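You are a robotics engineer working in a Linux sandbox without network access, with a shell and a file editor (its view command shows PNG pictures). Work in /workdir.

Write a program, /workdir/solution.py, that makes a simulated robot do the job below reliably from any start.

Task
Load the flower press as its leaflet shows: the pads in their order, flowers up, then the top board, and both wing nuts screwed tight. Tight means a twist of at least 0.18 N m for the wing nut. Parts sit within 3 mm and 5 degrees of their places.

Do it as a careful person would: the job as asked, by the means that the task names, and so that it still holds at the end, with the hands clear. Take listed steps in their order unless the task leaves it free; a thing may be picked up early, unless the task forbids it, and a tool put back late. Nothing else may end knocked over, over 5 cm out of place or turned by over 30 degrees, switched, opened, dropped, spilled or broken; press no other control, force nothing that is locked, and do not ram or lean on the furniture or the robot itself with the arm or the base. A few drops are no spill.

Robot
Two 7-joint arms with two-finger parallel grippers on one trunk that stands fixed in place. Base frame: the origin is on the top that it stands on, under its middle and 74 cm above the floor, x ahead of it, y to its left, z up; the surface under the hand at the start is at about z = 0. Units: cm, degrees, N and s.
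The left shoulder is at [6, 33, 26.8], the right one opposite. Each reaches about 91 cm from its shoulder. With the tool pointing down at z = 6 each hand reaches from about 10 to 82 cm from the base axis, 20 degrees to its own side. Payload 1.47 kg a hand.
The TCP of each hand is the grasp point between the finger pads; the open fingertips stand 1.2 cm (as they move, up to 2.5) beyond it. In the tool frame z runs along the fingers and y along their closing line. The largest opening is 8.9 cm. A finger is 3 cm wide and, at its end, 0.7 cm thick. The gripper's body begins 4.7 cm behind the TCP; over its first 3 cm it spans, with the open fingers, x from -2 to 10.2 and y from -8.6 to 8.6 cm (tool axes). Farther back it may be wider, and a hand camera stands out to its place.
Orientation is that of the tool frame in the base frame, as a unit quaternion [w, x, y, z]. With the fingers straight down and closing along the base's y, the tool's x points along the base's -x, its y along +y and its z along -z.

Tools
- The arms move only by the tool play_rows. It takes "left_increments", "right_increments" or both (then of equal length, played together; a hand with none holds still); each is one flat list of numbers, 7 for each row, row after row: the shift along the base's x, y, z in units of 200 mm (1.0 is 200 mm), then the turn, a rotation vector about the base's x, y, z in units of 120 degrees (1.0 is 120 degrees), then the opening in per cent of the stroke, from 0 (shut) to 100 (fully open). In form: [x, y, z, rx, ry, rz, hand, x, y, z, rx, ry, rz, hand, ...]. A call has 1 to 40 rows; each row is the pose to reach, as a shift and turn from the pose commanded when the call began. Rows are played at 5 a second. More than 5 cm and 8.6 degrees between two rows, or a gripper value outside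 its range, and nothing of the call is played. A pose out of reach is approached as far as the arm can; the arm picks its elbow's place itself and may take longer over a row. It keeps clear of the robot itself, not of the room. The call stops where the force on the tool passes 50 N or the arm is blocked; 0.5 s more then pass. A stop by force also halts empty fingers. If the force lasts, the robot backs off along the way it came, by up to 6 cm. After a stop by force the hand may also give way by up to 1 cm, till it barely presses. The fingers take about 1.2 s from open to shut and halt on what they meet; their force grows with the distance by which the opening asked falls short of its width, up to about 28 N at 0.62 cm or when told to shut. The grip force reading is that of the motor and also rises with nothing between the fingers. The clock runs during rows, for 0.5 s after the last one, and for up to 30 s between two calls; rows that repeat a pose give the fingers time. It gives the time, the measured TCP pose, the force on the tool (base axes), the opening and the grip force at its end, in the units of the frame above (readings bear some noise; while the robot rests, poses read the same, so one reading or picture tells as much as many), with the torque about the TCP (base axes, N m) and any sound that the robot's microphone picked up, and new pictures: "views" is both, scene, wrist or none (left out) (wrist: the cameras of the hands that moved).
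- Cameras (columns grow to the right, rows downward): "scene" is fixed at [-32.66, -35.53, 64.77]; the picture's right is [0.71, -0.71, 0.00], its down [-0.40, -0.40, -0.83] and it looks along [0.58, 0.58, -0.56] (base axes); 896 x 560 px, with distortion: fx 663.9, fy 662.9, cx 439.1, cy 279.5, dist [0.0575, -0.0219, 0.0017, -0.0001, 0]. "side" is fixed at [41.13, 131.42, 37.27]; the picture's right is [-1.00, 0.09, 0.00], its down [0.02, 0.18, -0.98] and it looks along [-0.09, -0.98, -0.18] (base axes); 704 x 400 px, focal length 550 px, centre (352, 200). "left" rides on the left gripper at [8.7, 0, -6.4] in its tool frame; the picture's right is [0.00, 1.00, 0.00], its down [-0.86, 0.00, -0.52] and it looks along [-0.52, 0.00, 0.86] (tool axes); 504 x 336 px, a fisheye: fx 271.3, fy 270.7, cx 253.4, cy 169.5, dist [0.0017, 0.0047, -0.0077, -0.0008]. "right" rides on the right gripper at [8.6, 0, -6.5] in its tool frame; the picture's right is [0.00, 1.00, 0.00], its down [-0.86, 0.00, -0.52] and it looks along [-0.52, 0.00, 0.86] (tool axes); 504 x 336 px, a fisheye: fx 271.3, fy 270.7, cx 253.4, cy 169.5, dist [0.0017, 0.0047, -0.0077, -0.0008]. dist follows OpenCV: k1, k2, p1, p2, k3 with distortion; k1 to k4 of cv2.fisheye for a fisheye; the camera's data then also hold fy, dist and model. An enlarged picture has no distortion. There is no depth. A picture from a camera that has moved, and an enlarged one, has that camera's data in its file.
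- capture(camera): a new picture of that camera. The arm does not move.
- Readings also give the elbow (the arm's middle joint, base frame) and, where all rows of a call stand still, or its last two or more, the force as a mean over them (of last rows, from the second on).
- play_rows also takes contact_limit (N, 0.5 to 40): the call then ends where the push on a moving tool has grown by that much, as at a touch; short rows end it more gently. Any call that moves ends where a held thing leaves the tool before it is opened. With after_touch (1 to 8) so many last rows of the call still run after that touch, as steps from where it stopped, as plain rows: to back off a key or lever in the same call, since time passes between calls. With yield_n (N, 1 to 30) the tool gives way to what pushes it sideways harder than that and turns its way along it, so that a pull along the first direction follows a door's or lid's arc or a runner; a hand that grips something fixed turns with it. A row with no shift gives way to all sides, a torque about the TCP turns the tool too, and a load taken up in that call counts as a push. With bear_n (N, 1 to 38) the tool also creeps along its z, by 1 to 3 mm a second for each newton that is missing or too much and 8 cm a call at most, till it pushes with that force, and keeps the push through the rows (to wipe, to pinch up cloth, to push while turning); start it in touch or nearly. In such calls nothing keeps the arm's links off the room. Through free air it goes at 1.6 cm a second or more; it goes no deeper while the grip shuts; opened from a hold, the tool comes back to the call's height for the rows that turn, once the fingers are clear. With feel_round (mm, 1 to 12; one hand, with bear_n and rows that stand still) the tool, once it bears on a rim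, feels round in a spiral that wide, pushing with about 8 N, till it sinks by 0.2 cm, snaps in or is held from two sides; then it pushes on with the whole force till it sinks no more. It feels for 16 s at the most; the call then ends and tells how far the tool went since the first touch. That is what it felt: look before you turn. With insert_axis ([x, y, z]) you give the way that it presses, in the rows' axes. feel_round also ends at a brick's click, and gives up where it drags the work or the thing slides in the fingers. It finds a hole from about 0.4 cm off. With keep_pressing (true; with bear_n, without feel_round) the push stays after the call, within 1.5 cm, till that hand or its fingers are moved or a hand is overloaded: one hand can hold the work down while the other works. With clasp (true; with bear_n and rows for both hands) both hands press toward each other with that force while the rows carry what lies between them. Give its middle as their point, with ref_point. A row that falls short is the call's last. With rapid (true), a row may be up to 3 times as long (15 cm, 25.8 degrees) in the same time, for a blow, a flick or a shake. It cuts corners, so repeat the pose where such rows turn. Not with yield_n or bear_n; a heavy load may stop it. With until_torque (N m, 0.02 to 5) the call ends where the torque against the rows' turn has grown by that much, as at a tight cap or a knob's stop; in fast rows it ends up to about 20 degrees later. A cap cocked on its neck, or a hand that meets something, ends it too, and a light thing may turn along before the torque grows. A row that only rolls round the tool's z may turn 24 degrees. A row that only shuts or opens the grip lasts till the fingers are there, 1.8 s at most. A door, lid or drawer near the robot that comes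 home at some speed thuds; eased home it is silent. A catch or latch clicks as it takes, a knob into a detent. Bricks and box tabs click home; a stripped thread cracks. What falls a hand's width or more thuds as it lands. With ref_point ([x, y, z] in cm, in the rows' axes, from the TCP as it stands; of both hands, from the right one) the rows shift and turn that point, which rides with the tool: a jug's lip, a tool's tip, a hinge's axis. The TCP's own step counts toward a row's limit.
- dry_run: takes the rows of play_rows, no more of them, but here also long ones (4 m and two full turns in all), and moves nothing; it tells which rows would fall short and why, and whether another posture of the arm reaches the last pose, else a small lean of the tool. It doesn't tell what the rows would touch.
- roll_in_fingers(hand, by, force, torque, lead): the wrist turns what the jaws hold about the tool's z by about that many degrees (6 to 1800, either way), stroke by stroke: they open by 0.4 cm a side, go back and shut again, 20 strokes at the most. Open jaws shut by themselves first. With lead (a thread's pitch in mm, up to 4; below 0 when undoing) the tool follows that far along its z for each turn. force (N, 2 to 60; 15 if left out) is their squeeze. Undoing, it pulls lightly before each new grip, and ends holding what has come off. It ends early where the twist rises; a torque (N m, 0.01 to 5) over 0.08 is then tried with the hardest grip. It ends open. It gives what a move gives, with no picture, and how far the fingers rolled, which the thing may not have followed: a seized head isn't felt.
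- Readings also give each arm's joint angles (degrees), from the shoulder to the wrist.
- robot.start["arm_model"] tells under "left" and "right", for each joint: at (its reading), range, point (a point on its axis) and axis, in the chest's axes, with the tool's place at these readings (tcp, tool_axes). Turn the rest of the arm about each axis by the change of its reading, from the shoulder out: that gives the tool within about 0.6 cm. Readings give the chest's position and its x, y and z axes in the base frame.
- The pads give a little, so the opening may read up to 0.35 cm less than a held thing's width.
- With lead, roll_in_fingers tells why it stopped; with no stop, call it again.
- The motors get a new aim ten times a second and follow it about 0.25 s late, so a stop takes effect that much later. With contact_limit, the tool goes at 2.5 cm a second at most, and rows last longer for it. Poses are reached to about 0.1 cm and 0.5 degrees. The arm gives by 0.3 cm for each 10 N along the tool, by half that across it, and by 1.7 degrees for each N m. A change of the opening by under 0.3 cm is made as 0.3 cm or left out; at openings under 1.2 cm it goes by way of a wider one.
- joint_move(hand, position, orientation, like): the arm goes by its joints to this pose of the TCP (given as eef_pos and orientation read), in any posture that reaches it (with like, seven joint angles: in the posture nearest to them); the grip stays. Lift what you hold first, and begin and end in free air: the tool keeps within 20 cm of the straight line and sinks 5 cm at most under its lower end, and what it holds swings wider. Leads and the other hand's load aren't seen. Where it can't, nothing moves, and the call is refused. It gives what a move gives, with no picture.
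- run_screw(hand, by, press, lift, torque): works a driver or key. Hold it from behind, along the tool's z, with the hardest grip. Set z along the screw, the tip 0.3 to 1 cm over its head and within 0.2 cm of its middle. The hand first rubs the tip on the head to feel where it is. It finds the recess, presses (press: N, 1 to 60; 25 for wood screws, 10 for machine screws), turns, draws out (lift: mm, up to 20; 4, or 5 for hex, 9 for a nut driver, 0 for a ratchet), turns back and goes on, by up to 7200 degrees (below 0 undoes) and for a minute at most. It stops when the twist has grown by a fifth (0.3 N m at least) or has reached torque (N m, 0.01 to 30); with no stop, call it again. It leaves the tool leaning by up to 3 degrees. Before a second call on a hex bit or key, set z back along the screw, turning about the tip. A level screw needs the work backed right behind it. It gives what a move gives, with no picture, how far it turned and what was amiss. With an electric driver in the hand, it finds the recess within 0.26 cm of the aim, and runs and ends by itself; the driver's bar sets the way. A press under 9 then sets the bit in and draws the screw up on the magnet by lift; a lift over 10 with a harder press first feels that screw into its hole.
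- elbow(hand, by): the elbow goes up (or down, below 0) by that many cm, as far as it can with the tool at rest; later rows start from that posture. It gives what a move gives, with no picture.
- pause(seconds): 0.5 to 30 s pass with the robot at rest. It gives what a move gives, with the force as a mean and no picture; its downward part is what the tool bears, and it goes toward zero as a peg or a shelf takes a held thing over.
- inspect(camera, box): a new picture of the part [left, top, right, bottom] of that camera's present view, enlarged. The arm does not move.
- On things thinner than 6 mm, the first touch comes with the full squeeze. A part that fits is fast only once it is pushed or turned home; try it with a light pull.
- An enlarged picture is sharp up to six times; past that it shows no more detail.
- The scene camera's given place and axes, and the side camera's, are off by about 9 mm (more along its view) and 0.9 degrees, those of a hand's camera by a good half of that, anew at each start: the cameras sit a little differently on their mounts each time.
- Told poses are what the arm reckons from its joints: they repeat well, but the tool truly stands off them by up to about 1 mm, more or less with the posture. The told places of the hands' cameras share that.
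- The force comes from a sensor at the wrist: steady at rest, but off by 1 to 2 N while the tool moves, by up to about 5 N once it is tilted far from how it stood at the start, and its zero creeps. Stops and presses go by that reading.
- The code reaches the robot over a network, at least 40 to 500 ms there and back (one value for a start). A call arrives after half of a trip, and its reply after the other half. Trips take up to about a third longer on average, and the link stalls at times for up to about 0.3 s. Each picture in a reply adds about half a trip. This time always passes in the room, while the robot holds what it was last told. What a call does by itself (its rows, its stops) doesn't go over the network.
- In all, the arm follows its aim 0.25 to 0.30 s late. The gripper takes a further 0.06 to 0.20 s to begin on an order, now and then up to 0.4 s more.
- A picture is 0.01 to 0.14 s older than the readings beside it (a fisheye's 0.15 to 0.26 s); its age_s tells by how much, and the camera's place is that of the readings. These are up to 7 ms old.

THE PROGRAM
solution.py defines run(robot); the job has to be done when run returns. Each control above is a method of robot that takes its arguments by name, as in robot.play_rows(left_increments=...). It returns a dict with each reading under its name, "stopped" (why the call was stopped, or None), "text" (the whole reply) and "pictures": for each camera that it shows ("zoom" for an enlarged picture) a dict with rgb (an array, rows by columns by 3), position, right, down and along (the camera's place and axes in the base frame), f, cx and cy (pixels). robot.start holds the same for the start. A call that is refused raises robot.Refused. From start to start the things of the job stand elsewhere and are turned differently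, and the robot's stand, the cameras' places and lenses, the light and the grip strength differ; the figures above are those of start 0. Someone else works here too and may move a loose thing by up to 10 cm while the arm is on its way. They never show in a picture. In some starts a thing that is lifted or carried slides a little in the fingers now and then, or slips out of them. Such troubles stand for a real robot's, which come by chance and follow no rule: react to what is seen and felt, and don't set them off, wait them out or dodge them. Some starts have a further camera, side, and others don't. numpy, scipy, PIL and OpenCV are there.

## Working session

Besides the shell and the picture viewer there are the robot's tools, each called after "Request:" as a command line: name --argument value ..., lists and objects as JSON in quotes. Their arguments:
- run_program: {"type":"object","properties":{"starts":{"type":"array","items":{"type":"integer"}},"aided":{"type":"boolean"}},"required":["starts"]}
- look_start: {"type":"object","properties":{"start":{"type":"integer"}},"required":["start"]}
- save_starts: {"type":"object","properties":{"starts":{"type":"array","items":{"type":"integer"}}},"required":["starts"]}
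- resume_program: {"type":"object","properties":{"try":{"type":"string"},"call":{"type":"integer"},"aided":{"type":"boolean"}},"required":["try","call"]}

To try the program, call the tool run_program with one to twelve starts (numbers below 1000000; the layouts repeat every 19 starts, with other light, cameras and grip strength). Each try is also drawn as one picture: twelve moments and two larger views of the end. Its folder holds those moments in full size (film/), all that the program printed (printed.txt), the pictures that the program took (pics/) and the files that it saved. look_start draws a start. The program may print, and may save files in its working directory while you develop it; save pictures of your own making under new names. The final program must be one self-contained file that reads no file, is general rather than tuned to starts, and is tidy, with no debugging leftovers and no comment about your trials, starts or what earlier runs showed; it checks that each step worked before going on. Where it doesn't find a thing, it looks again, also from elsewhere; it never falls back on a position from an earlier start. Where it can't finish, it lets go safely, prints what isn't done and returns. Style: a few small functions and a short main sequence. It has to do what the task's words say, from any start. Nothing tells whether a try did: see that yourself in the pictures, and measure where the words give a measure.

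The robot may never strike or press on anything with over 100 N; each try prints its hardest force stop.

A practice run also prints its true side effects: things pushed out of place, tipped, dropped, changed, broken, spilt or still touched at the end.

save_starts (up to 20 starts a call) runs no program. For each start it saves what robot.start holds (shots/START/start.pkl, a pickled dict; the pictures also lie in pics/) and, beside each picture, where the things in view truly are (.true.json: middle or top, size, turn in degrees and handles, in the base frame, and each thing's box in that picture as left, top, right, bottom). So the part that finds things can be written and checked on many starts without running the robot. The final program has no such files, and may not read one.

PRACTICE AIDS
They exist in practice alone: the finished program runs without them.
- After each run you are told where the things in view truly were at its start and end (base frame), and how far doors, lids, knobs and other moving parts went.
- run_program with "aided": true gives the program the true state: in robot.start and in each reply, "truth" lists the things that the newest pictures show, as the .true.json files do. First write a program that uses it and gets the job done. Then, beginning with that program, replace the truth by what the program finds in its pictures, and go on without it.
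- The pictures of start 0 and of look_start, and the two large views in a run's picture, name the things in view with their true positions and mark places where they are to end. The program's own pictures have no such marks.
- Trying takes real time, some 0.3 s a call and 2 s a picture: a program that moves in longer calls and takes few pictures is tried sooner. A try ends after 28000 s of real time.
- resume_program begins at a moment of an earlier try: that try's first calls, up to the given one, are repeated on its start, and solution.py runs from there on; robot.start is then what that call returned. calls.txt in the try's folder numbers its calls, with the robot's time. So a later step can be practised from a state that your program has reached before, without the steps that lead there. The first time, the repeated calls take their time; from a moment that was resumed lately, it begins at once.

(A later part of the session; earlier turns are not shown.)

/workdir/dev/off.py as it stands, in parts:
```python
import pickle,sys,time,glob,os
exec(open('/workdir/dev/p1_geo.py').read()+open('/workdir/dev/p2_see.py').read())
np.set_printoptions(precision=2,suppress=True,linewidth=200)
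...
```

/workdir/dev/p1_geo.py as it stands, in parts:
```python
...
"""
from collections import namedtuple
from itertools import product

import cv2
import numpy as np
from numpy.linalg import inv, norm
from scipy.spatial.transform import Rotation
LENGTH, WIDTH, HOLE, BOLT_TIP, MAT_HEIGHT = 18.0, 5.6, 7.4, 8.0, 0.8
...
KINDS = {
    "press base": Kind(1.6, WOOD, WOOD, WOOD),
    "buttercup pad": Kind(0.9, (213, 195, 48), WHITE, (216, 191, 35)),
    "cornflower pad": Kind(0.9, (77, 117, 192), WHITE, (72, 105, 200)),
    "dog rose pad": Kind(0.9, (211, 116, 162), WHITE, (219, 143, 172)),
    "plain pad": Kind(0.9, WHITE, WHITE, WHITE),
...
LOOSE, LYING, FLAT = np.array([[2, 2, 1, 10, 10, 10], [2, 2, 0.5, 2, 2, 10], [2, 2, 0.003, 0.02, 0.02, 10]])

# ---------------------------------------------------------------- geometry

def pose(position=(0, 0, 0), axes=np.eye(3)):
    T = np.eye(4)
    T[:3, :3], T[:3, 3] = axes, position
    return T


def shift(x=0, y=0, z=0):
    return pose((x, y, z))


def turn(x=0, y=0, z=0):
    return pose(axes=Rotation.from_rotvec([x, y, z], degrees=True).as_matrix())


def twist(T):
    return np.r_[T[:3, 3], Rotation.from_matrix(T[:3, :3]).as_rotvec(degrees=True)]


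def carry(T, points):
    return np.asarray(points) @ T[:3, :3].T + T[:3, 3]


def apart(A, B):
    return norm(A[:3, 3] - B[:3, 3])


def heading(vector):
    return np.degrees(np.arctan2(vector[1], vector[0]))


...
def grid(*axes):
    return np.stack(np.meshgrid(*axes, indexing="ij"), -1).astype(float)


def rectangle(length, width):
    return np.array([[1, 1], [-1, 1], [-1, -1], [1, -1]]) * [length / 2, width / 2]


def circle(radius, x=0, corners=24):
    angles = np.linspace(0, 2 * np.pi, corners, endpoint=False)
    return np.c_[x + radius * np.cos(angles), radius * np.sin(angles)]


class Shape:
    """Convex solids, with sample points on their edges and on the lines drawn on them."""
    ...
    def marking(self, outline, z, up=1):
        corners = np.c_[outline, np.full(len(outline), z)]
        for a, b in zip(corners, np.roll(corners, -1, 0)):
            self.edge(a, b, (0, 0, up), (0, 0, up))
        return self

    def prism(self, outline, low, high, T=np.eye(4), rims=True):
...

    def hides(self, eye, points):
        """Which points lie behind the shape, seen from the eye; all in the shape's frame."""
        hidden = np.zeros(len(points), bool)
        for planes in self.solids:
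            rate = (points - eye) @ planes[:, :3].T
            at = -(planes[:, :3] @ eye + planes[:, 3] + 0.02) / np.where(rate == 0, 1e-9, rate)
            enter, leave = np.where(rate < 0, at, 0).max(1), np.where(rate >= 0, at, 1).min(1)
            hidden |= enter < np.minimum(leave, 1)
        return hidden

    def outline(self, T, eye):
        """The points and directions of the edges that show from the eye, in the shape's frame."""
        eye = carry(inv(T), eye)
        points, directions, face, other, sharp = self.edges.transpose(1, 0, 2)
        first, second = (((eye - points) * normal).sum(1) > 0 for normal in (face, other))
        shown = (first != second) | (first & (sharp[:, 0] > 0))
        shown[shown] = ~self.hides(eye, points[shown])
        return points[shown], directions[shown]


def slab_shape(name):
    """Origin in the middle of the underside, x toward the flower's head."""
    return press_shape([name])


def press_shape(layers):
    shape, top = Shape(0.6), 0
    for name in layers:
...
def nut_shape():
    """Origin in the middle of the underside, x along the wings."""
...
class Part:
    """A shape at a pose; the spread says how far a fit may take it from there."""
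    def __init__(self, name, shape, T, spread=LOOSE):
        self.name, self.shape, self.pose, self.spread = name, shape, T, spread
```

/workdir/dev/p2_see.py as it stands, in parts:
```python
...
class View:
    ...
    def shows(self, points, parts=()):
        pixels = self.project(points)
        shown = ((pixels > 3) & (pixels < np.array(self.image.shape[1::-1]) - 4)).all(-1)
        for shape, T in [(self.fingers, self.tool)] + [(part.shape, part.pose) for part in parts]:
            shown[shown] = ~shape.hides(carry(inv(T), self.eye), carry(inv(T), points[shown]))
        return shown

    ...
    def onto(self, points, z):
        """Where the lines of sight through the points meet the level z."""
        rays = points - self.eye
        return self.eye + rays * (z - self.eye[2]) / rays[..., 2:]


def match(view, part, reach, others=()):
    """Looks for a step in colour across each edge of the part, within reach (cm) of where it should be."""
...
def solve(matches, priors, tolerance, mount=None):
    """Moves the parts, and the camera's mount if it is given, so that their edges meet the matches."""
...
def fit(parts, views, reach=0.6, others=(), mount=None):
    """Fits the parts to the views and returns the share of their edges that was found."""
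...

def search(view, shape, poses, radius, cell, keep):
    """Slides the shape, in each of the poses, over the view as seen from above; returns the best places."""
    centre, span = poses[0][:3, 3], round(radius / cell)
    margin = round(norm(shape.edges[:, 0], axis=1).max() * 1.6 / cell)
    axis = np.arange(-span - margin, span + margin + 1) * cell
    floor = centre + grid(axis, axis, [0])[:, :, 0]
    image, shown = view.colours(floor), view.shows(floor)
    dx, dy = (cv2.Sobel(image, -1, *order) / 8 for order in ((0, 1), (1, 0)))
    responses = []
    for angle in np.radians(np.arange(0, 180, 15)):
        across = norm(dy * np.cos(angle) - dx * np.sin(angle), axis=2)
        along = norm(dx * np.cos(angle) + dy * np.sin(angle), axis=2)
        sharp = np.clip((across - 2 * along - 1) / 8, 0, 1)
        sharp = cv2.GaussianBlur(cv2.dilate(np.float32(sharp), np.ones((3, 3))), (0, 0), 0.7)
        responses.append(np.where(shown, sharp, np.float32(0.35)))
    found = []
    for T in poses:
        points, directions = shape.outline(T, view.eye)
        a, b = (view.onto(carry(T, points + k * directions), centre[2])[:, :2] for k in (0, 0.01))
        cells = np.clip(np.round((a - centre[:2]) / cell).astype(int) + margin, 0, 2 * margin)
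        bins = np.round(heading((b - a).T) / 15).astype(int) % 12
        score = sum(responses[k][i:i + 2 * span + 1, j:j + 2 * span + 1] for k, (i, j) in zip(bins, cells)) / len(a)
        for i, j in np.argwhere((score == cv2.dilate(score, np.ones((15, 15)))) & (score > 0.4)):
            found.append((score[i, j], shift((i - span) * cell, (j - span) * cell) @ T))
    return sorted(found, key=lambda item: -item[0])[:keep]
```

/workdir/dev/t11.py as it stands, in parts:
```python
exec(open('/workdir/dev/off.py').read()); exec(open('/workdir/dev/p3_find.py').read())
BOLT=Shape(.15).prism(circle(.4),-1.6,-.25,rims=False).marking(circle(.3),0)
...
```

View /workdir/v/m.png

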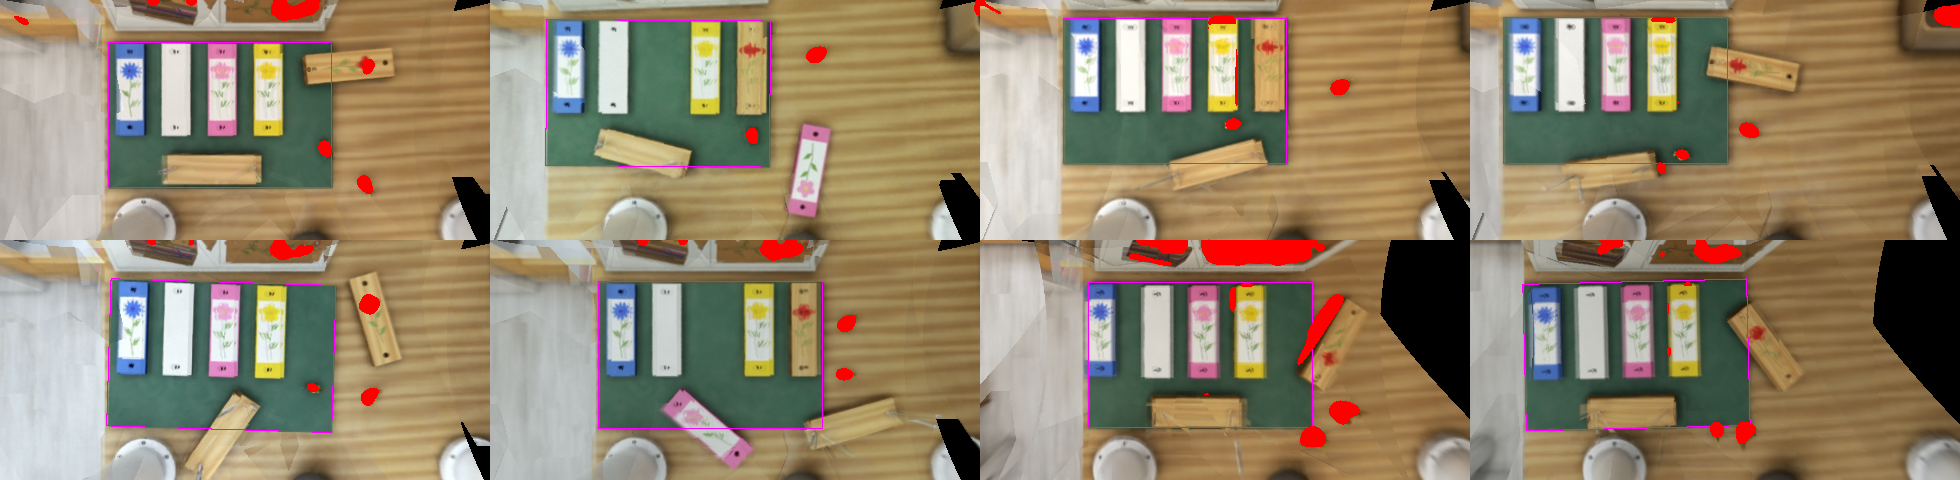

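```bash
cd /workdir && grep -h "^tq" runs/009_start13/printed.txt | cut -c1-230 | head -5; grep -ho "stopped in row [0-9]* ([a-z ]*): [^\"']*" runs/00*/printed.txt | sed 's/row [0-9]*/row N/' | sort | uniq -c | cut -c1-260
python3 - <<'E'
import re
s=open('dev/p1_geo.py').read()
s=s.replace('''from collections import namedtuple
from itertools import product
''','''from collections import namedtuple
from contextlib import suppress
from functools import partial
from itertools import product
from operator import itemgetter
''')
s=s.replace('''def twist(T):''','''def facing(yaw, lean=0):
    """The tool pointing down, with its camera toward the yaw and raised by the lean."""
    return turn(z=yaw) @ turn(x=180) @ turn(y=lean)


def raised(T, z):
    return shift(z=max(0, z - T[2, 3])) @ T


def twist(T):''')
s=s.replace('''def heading(vector):''','''def offset(A, B):
    """The shift and the turn that lead from pose A to pose B, in the base's axes."""
    return np.r_[B[:3, 3] - A[:3, 3], twist(B @ inv(A))[3:]]


def heading(vector):''')
a=s.index('    def hides(self'); b=s.index('    def outline(self')
s=s[:a]+'''    def entry(self, eye, points):
        """At what share of the way from the eye to each point the shape begins, else 1; in the shape's frame."""
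        first = np.ones(len(points))
        for planes in self.solids:
            rate = (points - eye) @ planes[:, :3].T
            at = -(planes[:, :3] @ eye + planes[:, 3] + 0.02) / np.where(rate == 0, 1e-9, rate)
            enter, leave = np.where(rate < 0, at, 0).max(1), np.where(rate >= 0, at, 1).min(1)
            first = np.minimum(first, np.where(enter < leave, enter, 1))
        return first

'''+s[b:]
s=s.replace("shown[shown] = ~self.hides(eye, points[shown])","shown[shown] = self.entry(eye, points[shown]) == 1")
s=s.replace('''def slab_shape(name):
    """Origin in the middle of the underside, x toward the flower's head."""
    return press_shape([name])


def press_shape(layers):
''','''def stack_height(layers):
    return sum(KINDS[name].thickness for name in layers)


def stack_shape(layers):
    """Slabs on top of each other. Origin in the middle of the underside, x toward the flowers' heads."""
''')
s=s.replace('''        self.name, self.shape, self.pose, self.spread = name, shape, T, spread
''','''        self.name, self.shape, self.pose, self.spread = name, shape, T, spread

    @property
    def points(self):
        return carry(self.pose, self.shape.edges[:, 0])

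    @property
    def middle(self):
        return self.points.mean(0)

    def entry(self, eye, points):
        return self.shape.entry(carry(inv(self.pose), eye), carry(inv(self.pose), points))
''')
open('dev/p1_geo.py','w').write(s)
s=open('dev/p2_see.py').read()
s=s.replace('''        for shape, T in [(self.fingers, self.tool)] + [(part.shape, part.pose) for part in parts]:
            shown[shown] = ~shape.hides(carry(inv(T), self.eye), carry(inv(T), points[shown]))
''','''        for part in (Part("fingers", self.fingers, self.tool), *parts):
            shown[shown] = part.entry(self.eye, points[shown]) == 1
''')
s=s.replace("return sorted(found, key=lambda item: -item[0])[:keep]","return ranked(found)[:keep]")
s=s.replace('''def search(view''','''def ranked(options):
    return sorted(options, key=itemgetter(0), reverse=True)


def search(view''')
open('dev/p2_see.py','w').write(s)
E
cat > dev/p3_find.py <<'E'


# ---------------------------------------------------------------- finding the parts

CELL = 0.2
FLOOR = grid(np.arange(2, 52, CELL), np.arange(-36, 62, CELL), [0])[:, :, 0]
FACE = Shape(1.0).marking(rectangle(LENGTH, WIDTH), 0)
FACE.marking(rectangle(LENGTH, WIDTH)[[1, 2]], 0).marking(rectangle(LENGTH, WIDTH)[[3, 0]], 0)
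SLABS = {name: stack_shape([name]) for name in KINDS}
NUT = nut_shape()
BOLT = Shape(0.15).prism(circle(0.4), -1.6, -0.25, rims=False).marking(circle(0.3), 0)


def lookup(chart, points):
    """The values of a chart over FLOOR under the points."""
    cells = np.round((points[..., :2] - FLOOR[0, 0, :2]) / CELL).astype(int)
    return chart[np.clip(cells[..., 0], 0, chart.shape[0] - 1), np.clip(cells[..., 1], 0, chart.shape[1] - 1)]


def widen(chart, by):
    size = 2 * round(by / CELL) + 1
    return cv2.dilate(np.float32(chart), cv2.getStructuringElement(cv2.MORPH_ELLIPSE, (size, size)))


def height_chart(parts):
    heights, sky = np.zeros(FLOOR.shape[:2]), np.array([0, 0, 1e5])
    for part in parts:
        near = norm(FLOOR[..., :2] - part.pose[:2, 3], axis=2) < LENGTH * 0.7
        heights[near] = np.maximum(heights[near], sky[2] * (1 - part.entry(sky, FLOOR[near])))
    return heights


def find_ground(views):
    """The level of the table and of the green craft board, as a chart over FLOOR."""
    floor = FLOOR + [0, 0, MAT_HEIGHT]
    layers = [np.where(view.shows(floor)[..., None], view.colours(floor), np.nan) for view in views]
    red, green, blue = np.moveaxis(np.ma.median(np.ma.masked_invalid(layers), 0).filled(0), -1, 0)
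    mask = np.uint8((green > 1.18 * red) & (green > blue) & (blue > 0.55 * green))
    _, labels, stats, _ = cv2.connectedComponentsWithStats(cv2.morphologyEx(mask, cv2.MORPH_OPEN, np.ones((3, 3))))
    cells = np.argwhere((labels > 0) & (stats[labels, cv2.CC_STAT_AREA] > 12 / CELL ** 2))
    need(len(cells), "the craft board is not in sight")
    corners = cv2.boxPoints(cv2.minAreaRect(np.int32(cells[:, ::-1])))
    return cv2.fillConvexPoly(np.zeros_like(mask), np.int32(corners * 16), 1, shift=4) * MAT_HEIGHT


def lay_flat(part, ground, tolerance):
    """Holds the part to the ground in later fits, if that is level under it and it lies about so."""
    under = lookup(ground, part.points)
    level = shift(*part.pose[:2, 3], under[0]) @ turn(z=heading(part.pose[:, 0]))
    if np.ptp(under) == 0 and abs(carry(level, part.shape.edges[:, 0]) - part.points).max() < tolerance:
        part.pose, part.spread = level, FLAT


def identify(views, face, others=()):
    """Tells by its colours which slab has its upper face at this pose: (misfit, name, pose)."""
    spots = (grid([-8.4, -6.7, 6.7, 8.4], [-2, -1.3, 1.3, 2]), grid([-5.5, -3, -1, 1], [-2.1, 2.1]),
             circle(0.75, 3.4), circle(0.75, -3.4))
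    colours = []
    for spot in spots:
        points = carry(face, np.c_[spot.reshape(-1, 2), np.full(spot.size // 2, 0.05)])
        seen = np.concatenate([view.colours(points)[view.shows(points, others)] for view in views])
        colours.append(np.median(seen, 0) if len(seen) else [0, 0, 0])
    options = []
    for (name, kind), way in product(KINDS.items(), (1, -1)):
        expected = np.array([kind.body, kind.face, *[kind.petal, kind.face][::way]])
        misfit = np.log((np.array(colours) + 50) / (expected + 50)).std()
        options.append((misfit, name, face @ turn(z=90 - 90 * way) @ shift(z=-kind.thickness)))
    return min(options, key=itemgetter(0))


def find_faces(view, level=1.6):
    """Poses of what looks like a slab's upper face, about flat and near this level."""
    centre = pose(view.onto(carry(view.tool, [7, 0, 0]), level))
    faces = []
    for score, T in search(view, FACE, [centre @ turn(z=a) for a in range(0, 180, 3)], 28, CELL, 300):
        if score > 0.76 and all(apart(T, other) > 4 for other in faces):
            faces.append(T)
    return faces


def appraise(views, face, spread=LOOSE):
    """Names and fits the slab with this upper face: (merit, part)."""
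    for reach in (0.8, 0.5):
        misfit, name, T = identify(views, face)
        part = Part(name, SLABS[name], T, spread)
        share = fit([part], views, reach)
        face = part.pose @ shift(z=KINDS[name].thickness)
    return share - 2 * misfit, part


def refit(part, views, others=()):
    """Fits a slab or stack, if need be from several poses near its own; returns the share of its edges found."""
    start, best = part.pose, (-1, None)
    ray = (part.middle - views[0].eye) / norm(part.middle - views[0].eye)
    for depth, roll in product((0, -0.6, 0.6), (0, -6, 6)) if part.spread is LOOSE else [(0, 0)]:
        part.pose = pose(depth * ray) @ start @ turn(x=roll)
        fit([part], views, 0.8, others)
        best = max(best, (fit([part], views, 0.3, others), part.pose), key=itemgetter(0))
        if best[0] > 0.72:
            break
    share, part.pose = best
    return share


def calibrate(views, mount, ground):
    """Finds the camera's offset from the slabs that the views show, and from the levels that they lie on."""
    parts, matches = {}, []
    for merit, part, view in ranked((*appraise([v], face, LYING), v) for v in views for face in find_faces(v)):
        first = parts.get(part.name, part)
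        if merit > 0.35 and apart(first.pose, part.pose) < 2.5:
            parts[part.name], m = first, match(view, part, 0.2)
            way = np.sign(first.pose[:3, 0] @ part.pose[:3, 0])
            matches.append(m._replace(part=first, points=m.points * [way, way, 1]))
    need(len(parts) > 2, "too few parts are in sight")
    for tolerance in (1, 0.3, 0.1):
        solve(matches, {part: part.pose for part in parts.values()}, tolerance, mount)
    for part in parts.values():
        lay_flat(part, ground, 2)
    for tolerance in (1, 0.3):
        solve(matches, {part: part.pose for part in parts.values()}, tolerance, mount)
    return fit(list(parts.values()), views, 0.3, mount=mount)


def find_slabs(views, levels):
    """The best candidate for each kind of slab, by name."""
    faces, slabs = [], {}
    for view, level in product(views, levels):
        faces += [T for T in find_faces(view, level) if all(apart(T, other) > 1 for other in faces)]
    for merit, part in ranked(appraise(views, face) for face in faces):
        if merit > 0.2 and part.name not in slabs and refit(part, views, list(slabs.values())) > 0.5:
            slabs[part.name] = part
    return slabs


def find_nut_spots(views, parts, levels):
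    """Places above the levels where the views agree on a small brass thing, the clearest first."""
    points = FLOOR + (np.nan_to_num(levels) + 0.7)[..., None] * [0, 0, 1]
    shown = np.array([view.shows(points, parts) for view in views]) & np.isfinite(levels)
    red, green, blue = np.moveaxis([view.colours(points) for view in views], -1, 0)
    brass = shown & (blue < 0.36 * np.maximum(red, green) - 3) & (green > 0.5 * red)
    near, far = (cv2.GaussianBlur(brass.sum(0) / (shown.sum(0) + 0.5), (0, 0), r / CELL) for r in (0.7, 2.5))
    votes = near - 1.5 * far
    peaks = np.argwhere((votes == widen(votes, 1.5).astype(float).clip(None, votes.max() + 1)) | (votes > widen(votes, 1.5) - 1e-6))
    return [spot for vote, spot in ranked((votes[i, j], points[i, j]) for i, j in peaks) if vote > 0.05]


def find_nut(view, spot, others=()):
    """The nut near this spot, however it lies, or None."""
    upright = [turn(z=a) for a in range(0, 180, 12)]
    tipped = [turn(z=a) @ turn(y=b) @ turn(z=c) for a, b, c in
              product(range(0, 360, 20), range(20, 160, 20), range(0, 180, 22))]
    best = (0.55, None)
    for turns, keep in ((upright, 3), (tipped, 8)):
        for _, T in search(view, NUT, [pose(spot) @ T @ shift(z=-1) for T in turns], 1.6, 0.07, keep):
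            nut = Part("wing nut", NUT, T)
            fit([nut], [view], 0.45, others)
            best = max(best, (fit([nut], [view], 0.15, others), nut), key=itemgetter(0))
        if best[0] > 0.75:
            break
    return best[1]
E
python3 - <<'E'
s=open('/workdir/dev/p3_find.py').read()
s=s.replace('''    votes = near - 1.5 * far
    peaks = np.argwhere((votes == widen(votes, 1.5).astype(float).clip(None, votes.max() + 1)) | (votes > widen(votes, 1.5) - 1e-6))
    return [spot for vote, spot in ranked((votes[i, j], points[i, j]) for i, j in peaks) if vote > 0.05]
''','''    votes = np.float32(near - 1.5 * far)
    peaks = (votes == widen(votes, 1.5)) & (votes > 0.05)
    return points[peaks][np.argsort(-votes[peaks])]
''')
open('/workdir/dev/p3_find.py','w').write(s)
s=open('/workdir/dev/p1_geo.py').read()
s=s.replace('''

# ---------------------------------------------------------------- geometry
''','''

class Setback(Exception):
    """A step did not work out."""


def need(condition, trouble):
    if not condition:
        raise Setback(trouble)


# ---------------------------------------------------------------- geometry
''')
open('/workdir/dev/p1_geo.py','w').write(s)
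E
```

```text
tq 0.10 272.9 [24.49, 22.04, 9.83] yaw -89.8 F [-0.5, 0.4, 0.4] Mz -0.11 gap 1.79 RF [0.3, 0.1, 0.3] row 3 (left hand): the torque grew by the am ([([24.5, 22.1, 8.3], 94.0)], 0.0) []
tq 0.15 278.8 [24.49, 22.07, 9.83] yaw -104.8 F [-0.1, 0.8, 0.5] Mz -0.13 gap 1.77 RF [0.4, 0.0, 0.5] row 11 (left hand): the torque grew by the a ([([24.5, 22.1, 8.3], 92.0)], 0.0) []
tq 0.20 283.4 [24.5, 22.09, 9.79] yaw -112.6 F [0.0, 0.7, 0.4] Mz -0.1 gap 1.77 RF [0.4, 0.0, 0.4] row 8 (left hand): the torque grew by the am ([([24.5, 22.1, 8.3], 87.0)], 0.0) []
tq 0.25 287.8 [24.51, 22.11, 9.79] yaw -120.0 F [0.2, 0.6, 0.3] Mz -0.09 gap 1.77 RF [0.5, 0.2, 0.3] row 8 (left hand): the torque grew by the am ([([24.5, 22.1, 8.3], 83.0)], 0.0) []
tq 0.30 295.0 [24.54, 22.14, 9.78] yaw -158.4 F [0.0, 0.4, 0.5] Mz 0.12 gap 1.79 RF [0.3, -0.2, 0.2]  ([([24.5, 22.1, 8.3], 45.0)], -2.0) []
      1 stopped in row N (left hand): it sank and bears again, or is held from two sides; the comm [([14.6, -17.8, 8.2], 18.0, 0)]
      1 stopped in row N (left hand): it sank and bears again, or is held from two sides; the comm [([14.7, -20.5, 7.5], -26.0, 0), ([28.1, -26.7, 8.2], 20.0, 0)]
      1 stopped in row N (left hand): it sank and bears again, or is held from two sides; the comm [([30.7, -16.0, 8.2], 20.0, 0)]
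      1 stopped in row N (left hand): it sank and bears again, or is held from two sides; the comm [([42.6, -12.0, 8.2], 21.0, 0)]
      1 stopped in row N (left hand): it sank and bears again, or is held from two sides; the comm [([44.9, -4.9, 4.4], -85.0, 3), ([45.5, -12.4, 7.5], -75.0, 3), ([44.3, 2.2, 9.0], 24.0, 3)]
      6 stopped in row N (left hand): it sank and bears again, or is held from two sides; the commanded pose is now the measured one
      1 stopped in row N (left hand): the force on the tool changed by as much as was asked; the  [([14.7, -17.9, 9.0], 19.0, 0)]
      1 stopped in row N (left hand): the force on the tool changed by as much as was asked; the  [([14.7, -20.5, 7.5], -26.0, 0), ([28.1, -26.8, 9.0], 20.0, 0)]
      1 stopped in row N (left hand): the force on the tool changed by as much as was asked; the  [([20.3, -10.1, 8.2], 19.0, 0)]
      1 stopped in row N (left hand): the force on the tool changed by as much as was asked; the  [([20.5, -11.6, 7.5], -11.0, 0), ([33.8, -18.2, 8.9], 20.0, 0)]
      1 stopped in row N (left hand): the force on the tool changed by as much as was asked; the  [([30.6, -16.1, 8.9], 20.0, 0)]
      1 stopped in row N (left hand): the force on the tool changed by as much as was asked; the  [([30.6, -20.0, 8.2], 20.0, 0)]
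      1 stopped in row N (left hand): the force on the tool changed by as much as was asked; the  [([33.6, -22.0, 8.2], 20.0, 0)]
      1 stopped in row N (left hand): the force on the tool changed by as much as was asked; the  [([41.7, -14.0, 8.2], 20.0, 0)]
      1 stopped in row N (left hand): the force on the tool changed by as much as was asked; the  [([42.6, -12.1, 9.0], 20.0, 1)]
      1 stopped in row N (left hand): the force on the tool changed by as much as was asked; the  []
      1 stopped in row N (left hand): the force on the tool changed by as much as was asked; the c [([14.6, -17.9, 7.5], 43.0, 0)]
      1 stopped in row N (left hand): the force on the tool changed by as much as was asked; the c [([14.9, -20.1, 7.5], -28.0, 0), ([28.1, -26.7, 7.5], 22.0, 0)]
      1 stopped in row N (left hand): the force on the tool changed by as much as was asked; the c [([19.8, -14.5, 7.5], 0.0, 0), ([34.1, -18.3, 7.5], 55.0, 0)]
      1 stopped in row N (left hand): the force on the tool changed by as much as was asked; the c [([20.3, -10.1, 7.5], 44.0, 0)]
      1 stopped in row N (left hand): the force on the tool changed by as much as was asked; the c [([30.6, -20.0, 7.5], 29.0, 0)]
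      1 stopped in row N (left hand): the force on the tool changed by as much as was asked; the c [([30.7, -16.1, 7.7], -23.0, 0)]
      1 stopped in row N (left hand): the force on the tool changed by as much as was asked; the c [([33.8, -22.1, 7.5], 30.0, 0)]
      1 stopped in row N (left hand): the force on the tool changed by as much as was asked; the c [([35.0, -24.5, 7.5], -42.0, 0), ([27.4, -11.8, 7.5], 42.0, 0)]
      1 stopped in row N (left hand): the force on the tool changed by as much as was asked; the c [([41.7, -14.0, 7.5], 36.0, 0)]
      1 stopped in row N (left hand): the force on the tool changed by as much as was asked; the c [([42.6, -12.1, 7.5], 34.0, 0)]
      1 stopped in row N (left hand): the force on the tool changed by as much as was asked; the c [([44.9, -5.0, 4.4], -85.0, 3), ([45.7, -12.5, 7.5], -74.0, 3), ([44.3, 2.5, 9.9], 21.0, 0)]
     81 stopped in row N (left hand): the force on the tool changed by as much as was asked; the commanded pose now lies on the row
      1 stopped in row N (left hand): the held thing left the tool; the commanded pose is now the  [([20.3, -10.1, 7.5], 44.0, 0)]
      1 stopped in row N (left hand): the held thing left the tool; the commanded pose is now the  [([20.3, -10.2, 7.5], 34.0, 0)]
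      1 stopped in row N (left hand): the held thing left the tool; the commanded pose is now the  [([20.4, -11.0, 7.5], 22.0, 1)]
      1 stopped in row N (left hand): the held thing left the tool; the commanded pose is now the  [([20.5, -11.6, 7.5], -11.0, 0)]
      1 stopped in row N (left hand): the held thing left the tool; the commanded pose is now the  [([8.7, -1.3, 7.7], -86.0, 0)]
      1 stopped in row N (left hand): the held thing left the tool; the commanded pose is now the [([40.7, -8.5, 4.4], -64.0, 3), ([44.0, -15.3, 7.5], -62.0, 3)]
      1 stopped in row N (left hand): the torque grew by the amount asked; the commanded pose is  [([14.6, -18.0, 7.5], 22.0, 0)]
      1 stopped in row N (left hand): the torque grew by the amount asked; the commanded pose is  [([17.3, -17.6, 7.5], -41.0, 0), ([28.6, -27.1, 7.5], -2.0, 0)]
      1 stopped in row N (left hand): the torque grew by the amount asked; the commanded pose is  [([19.5, -16.1, 7.5], -52.0, 0), ([28.9, -27.5, 7.5], -15.0, 0)]
      1 stopped in row N (left hand): the torque grew by the amount asked; the commanded pose is  [([20.3, -11.0, 7.5], 22.0, 0)]
      1 stopped in row N (left hand): the torque grew by the amount asked; the commanded pose is  [([21.5, -15.2, 7.5], -60.0, 0), ([29.1, -28.0, 7.5], -24.0, 0)]
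      1 stopped in row N (left hand): the torque grew by the amount asked; the commanded pose is  [([21.5, -23.5, 4.1], 154.0, 3), ([14.7, -20.5, 7.6], -27.0, 3)]
      1 stopped in row N (left hand): the torque grew by the amount asked; the commanded pose is  [([22.0, -19.4, 4.2], 180.0, 4), ([14.6, -19.6, 7.6], 3.0, 4)]
      1 stopped in row N (left hand): the torque grew by the amount asked; the commanded pose is  [([22.5, -10.6, 7.5], -18.0, 0), ([34.9, -18.7, 7.5], 31.0, 0)]
      1 stopped in row N (left hand): the torque grew by the amount asked; the commanded pose is  [([23.6, -15.2, 7.5], -68.0, 0), ([29.5, -28.8, 7.5], -38.0, 0)]
      1 stopped in row N (left hand): the torque grew by the amount asked; the commanded pose is  [([24.1, -9.1, 7.5], -27.0, 0), ([35.2, -19.0, 7.5], 22.0, 0)]
      1 stopped in row N (left hand): the torque grew by the amount asked; the commanded pose is  [([24.9, -15.3, 7.5], -72.0, 0), ([29.6, -29.3, 7.5], -47.0, 0)]
      1 stopped in row N (left hand): the torque grew by the amount asked; the commanded pose is  [([27.8, -12.9, 4.1], 168.0, 1), ([20.6, -11.4, 7.5], 3.0, 1)]
      1 stopped in row N (left hand): the torque grew by the amount asked; the commanded pose is  [([27.9, -7.6, 7.5], -43.0, 0), ([35.8, -20.2, 7.5], -4.0, 0)]
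      1 stopped in row N (left hand): the torque grew by the amount asked; the commanded pose is  [([30.5, -20.0, 7.5], -24.0, 0)]
      1 stopped in row N (left hand): the torque grew by the amount asked; the commanded pose is  [([30.6, -20.0, 7.5], 27.0, 0)]
      1 stopped in row N (left hand): the torque grew by the amount asked; the commanded pose is  [([30.8, -7.1, 7.5], -54.0, 0), ([36.1, -21.0, 7.5], -23.0, 0)]
      1 stopped in row N (left hand): the torque grew by the amount asked; the commanded pose is  [([33.8, -22.1, 7.5], 29.0, 0)]
      1 stopped in row N (left hand): the torque grew by the amount asked; the commanded pose is  [([36.8, -10.6, 4.3], -33.0, 2), ([43.1, -14.8, 7.5], -10.0, 2)]
      1 stopped in row N (left hand): the torque grew by the amount asked; the commanded pose is  [([37.7, -10.0, 4.4], -40.0, 3), ([43.5, -14.9, 7.5], -27.0, 3)]
      1 stopped in row N (left hand): the torque grew by the amount asked; the commanded pose is  [([37.8, -8.4, 4.3], -36.0, 2), ([43.8, -12.9, 7.5], -14.0, 2)]
      1 stopped in row N (left hand): the torque grew by the amount asked; the commanded pose is  [([38.2, -9.7, 4.4], -44.0, 3), ([43.6, -15.0, 7.5], -36.0, 3)]
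      1 stopped in row N (left hand): the torque grew by the amount asked; the commanded pose is  [([39.3, -7.5, 4.4], -49.0, 3), ([44.3, -13.2, 7.5], -34.0, 3)]
      1 stopped in row N (left hand): the torque grew by the amount asked; the commanded pose is  [([40.3, -8.7, 4.4], -61.0, 3), ([44.0, -15.3, 7.5], -54.0, 3)]
      1 stopped in row N (left hand): the torque grew by the amount asked; the commanded pose is  [([41.9, -6.4, 4.4], -69.0, 3), ([44.6, -13.5, 7.5], -58.0, 3)]
      1 stopped in row N (left hand): the torque grew by the amount asked; the commanded pose is  [([42.7, -14.4, 7.5], 7.0, 0)]
      1 stopped in row N (left hand): the torque grew by the amount asked; the commanded pose is  [([43.2, -12.3, 7.5], 8.0, 0)]
      1 stopped in row N (left hand): the torque grew by the amount asked; the commanded pose is  [([43.4, -12.5, 7.5], -5.0, 0)]
      1 stopped in row N (left hand): the torque grew by the amount asked; the commanded pose is  [([44.7, -5.5, 4.4], -90.0, 3), ([44.8, -13.1, 7.5], -82.0, 3)]
      1 stopped in row N (left hand): the torque grew by the amount asked; the commanded pose is  [([9.2, -3.0, 7.6], -168.0, 0)]
      1 stopped in row N (left hand): the torque grew by the amount asked; the commanded pose is  [([9.8, -2.6, 7.6], -169.0, 0)]
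      1 stopped in row N (left hand): the torque grew by the amount asked; the commanded pose is n [([14.5, -18.9, 7.5], 17.0, 0)]
      1 stopped in row N (left hand): the torque grew by the amount asked; the commanded pose is n [([14.6, -17.8, 7.5], 22.0, 0)]
      1 stopped in row N (left hand): the torque grew by the amount asked; the commanded pose is n [([14.6, -18.1, 7.5], 20.0, 0)]
      1 stopped in row N (left hand): the torque grew by the amount asked; the commanded pose is n [([14.6, -18.4, 7.5], 19.0, 0)]
      1 stopped in row N (left hand): the torque grew by the amount asked; the commanded pose is n [([14.6, -18.4, 7.5], 19.0, 1)]
      1 stopped in row N (left hand): the torque grew by the amount asked; the commanded pose is n [([14.9, -20.1, 7.5], -28.0, 0), ([28.1, -26.7, 7.5], 22.0, 0)]
      1 stopped in row N (left hand): the torque grew by the amount asked; the commanded pose is n [([15.3, -19.6, 7.5], -30.0, 0), ([28.2, -26.8, 7.5], 13.0, 0)]
      1 stopped in row N (left hand): the torque grew by the amount asked; the commanded pose is n [([18.5, 18.8, 4.8], -91.0, 0), ([18.3, 11.4, 8.3], -100.0, 0)]
      1 stopped in row N (left hand): the torque grew by the amount asked; the commanded pose is n [([19.8, -14.5, 7.5], 0.0, 0), ([34.1, -18.3, 7.5], 55.0, 0)]
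      1 stopped in row N (left hand): the torque grew by the amount asked; the commanded pose is n [([20.2, -10.1, 7.7], 7.0, 0)]
      1 stopped in row N (left hand): the torque grew by the amount asked; the commanded pose is n [([20.3, -10.2, 7.5], 21.0, 0)]
      1 stopped in row N (left hand): the torque grew by the amount asked; the commanded pose is n [([20.3, -10.2, 7.5], 34.0, 0)]
      1 stopped in row N (left hand): the torque grew by the amount asked; the commanded pose is n [([20.3, -10.4, 7.5], 33.0, 1)]
      1 stopped in row N (left hand): the torque grew by the amount asked; the commanded pose is n [([20.3, -10.5, 7.5], 32.0, 1)]
      1 stopped in row N (left hand): the torque grew by the amount asked; the commanded pose is n [([20.3, -10.7, 7.5], 30.0, 1)]
      1 stopped in row N (left hand): the torque grew by the amount asked; the commanded pose is n [([20.4, -13.5, 7.5], -4.0, 0), ([34.3, -18.4, 7.5], 50.0, 0)]
      1 stopped in row N (left hand): the torque grew by the amount asked; the commanded pose is n [([21.9, -18.7, 4.1], -178.0, 1), ([14.5, -19.1, 7.5], 14.0, 1)]
      1 stopped in row N (left hand): the torque grew by the amount asked; the commanded pose is n [([25.3, -8.8, 7.5], -32.0, 0), ([35.5, -19.5, 7.5], 14.0, 0)]
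      1 stopped in row N (left hand): the torque grew by the amount asked; the commanded pose is n [([27.7, -10.6, 4.1], -179.0, 1), ([20.3, -10.8, 7.5], 27.0, 1)]
      1 stopped in row N (left hand): the torque grew by the amount asked; the commanded pose is n [([30.5, -22.7, 7.5], -75.0, 0)]
      1 stopped in row N (left hand): the torque grew by the amount asked; the commanded pose is n [([30.6, -16.0, 7.7], -23.0, 0)]
      1 stopped in row N (left hand): the torque grew by the amount asked; the commanded pose is n [([30.6, -20.0, 7.5], 19.0, 0)]
      1 stopped in row N (left hand): the torque grew by the amount asked; the commanded pose is n [([30.6, -20.0, 7.5], 25.0, 0)]
      1 stopped in row N (left hand): the torque grew by the amount asked; the commanded pose is n [([30.6, -20.0, 7.5], 29.0, 0)]
      1 stopped in row N (left hand): the torque grew by the amount asked; the commanded pose is n [([30.7, -16.1, 7.7], -20.0, 0)]
      1 stopped in row N (left hand): the torque grew by the amount asked; the commanded pose is n [([30.8, -16.1, 7.7], -28.0, 0)]
      1 stopped in row N (left hand): the torque grew by the amount asked; the commanded pose is n [([31.0, -16.1, 7.7], -32.0, 0)]
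      1 stopped in row N (left hand): the torque grew by the amount asked; the commanded pose is n [([31.2, -16.2, 7.7], -39.0, 0)]
      1 stopped in row N (left hand): the torque grew by the amount asked; the commanded pose is n [([31.4, -16.2, 7.7], -47.0, 0)]
      1 stopped in row N (left hand): the torque grew by the amount asked; the commanded pose is n [([33.6, -22.0, 8.1], 172.0, 0)]
      1 stopped in row N (left hand): the torque grew by the amount asked; the commanded pose is n [([33.7, -22.0, 7.9], 170.0, 0)]
      1 stopped in row N (left hand): the torque grew by the amount asked; the commanded pose is n [([33.7, -22.1, 7.5], 12.0, 0)]
      1 stopped in row N (left hand): the torque grew by the amount asked; the commanded pose is n [([33.8, -22.1, 7.5], 24.0, 0)]
      1 stopped in row N (left hand): the torque grew by the amount asked; the commanded pose is n [([33.8, -22.1, 7.5], 30.0, 0)]
      1 stopped in row N (left hand): the torque grew by the amount asked; the commanded pose is n [([35.0, -24.5, 7.5], -42.0, 0), ([27.4, -11.8, 7.5], 41.0, 0)]
      1 stopped in row N (left hand): the torque grew by the amount asked; the commanded pose is n [([35.1, -24.5, 7.5], -42.0, 0), ([27.4, -11.8, 8.1], 52.0, 0)]
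      1 stopped in row N (left hand): the torque grew by the amount asked; the commanded pose is n [([41.7, -14.0, 7.5], 36.0, 0)]
      1 stopped in row N (left hand): the torque grew by the amount asked; the commanded pose is n [([41.9, -14.1, 7.5], 34.0, 0)]
      1 stopped in row N (left hand): the torque grew by the amount asked; the commanded pose is n [([42.6, -12.1, 7.5], 30.0, 0)]
      1 stopped in row N (left hand): the torque grew by the amount asked; the commanded pose is n [([42.6, -12.1, 7.5], 34.0, 0)]
      1 stopped in row N (left hand): the torque grew by the amount asked; the commanded pose is n [([9.2, -3.0, 7.6], -170.0, 0)]
      1 stopped in row N (left hand): the torque grew by the amount asked; the commanded pose is n [([9.2, -3.0, 7.6], -177.0, 0)]
      1 stopped in row N (left hand): the torque grew by the amount asked; the commanded pose is n [([9.2, -3.0, 7.6], 176.0, 0)]
      1 stopped in row N (right hand): the arm was blocked (forearm on something outside); the commanded pose is now the measured one
      3 stopped in row N (right hand): the force on the tool changed by as much as was asked; the commanded pose now lies on the row
```

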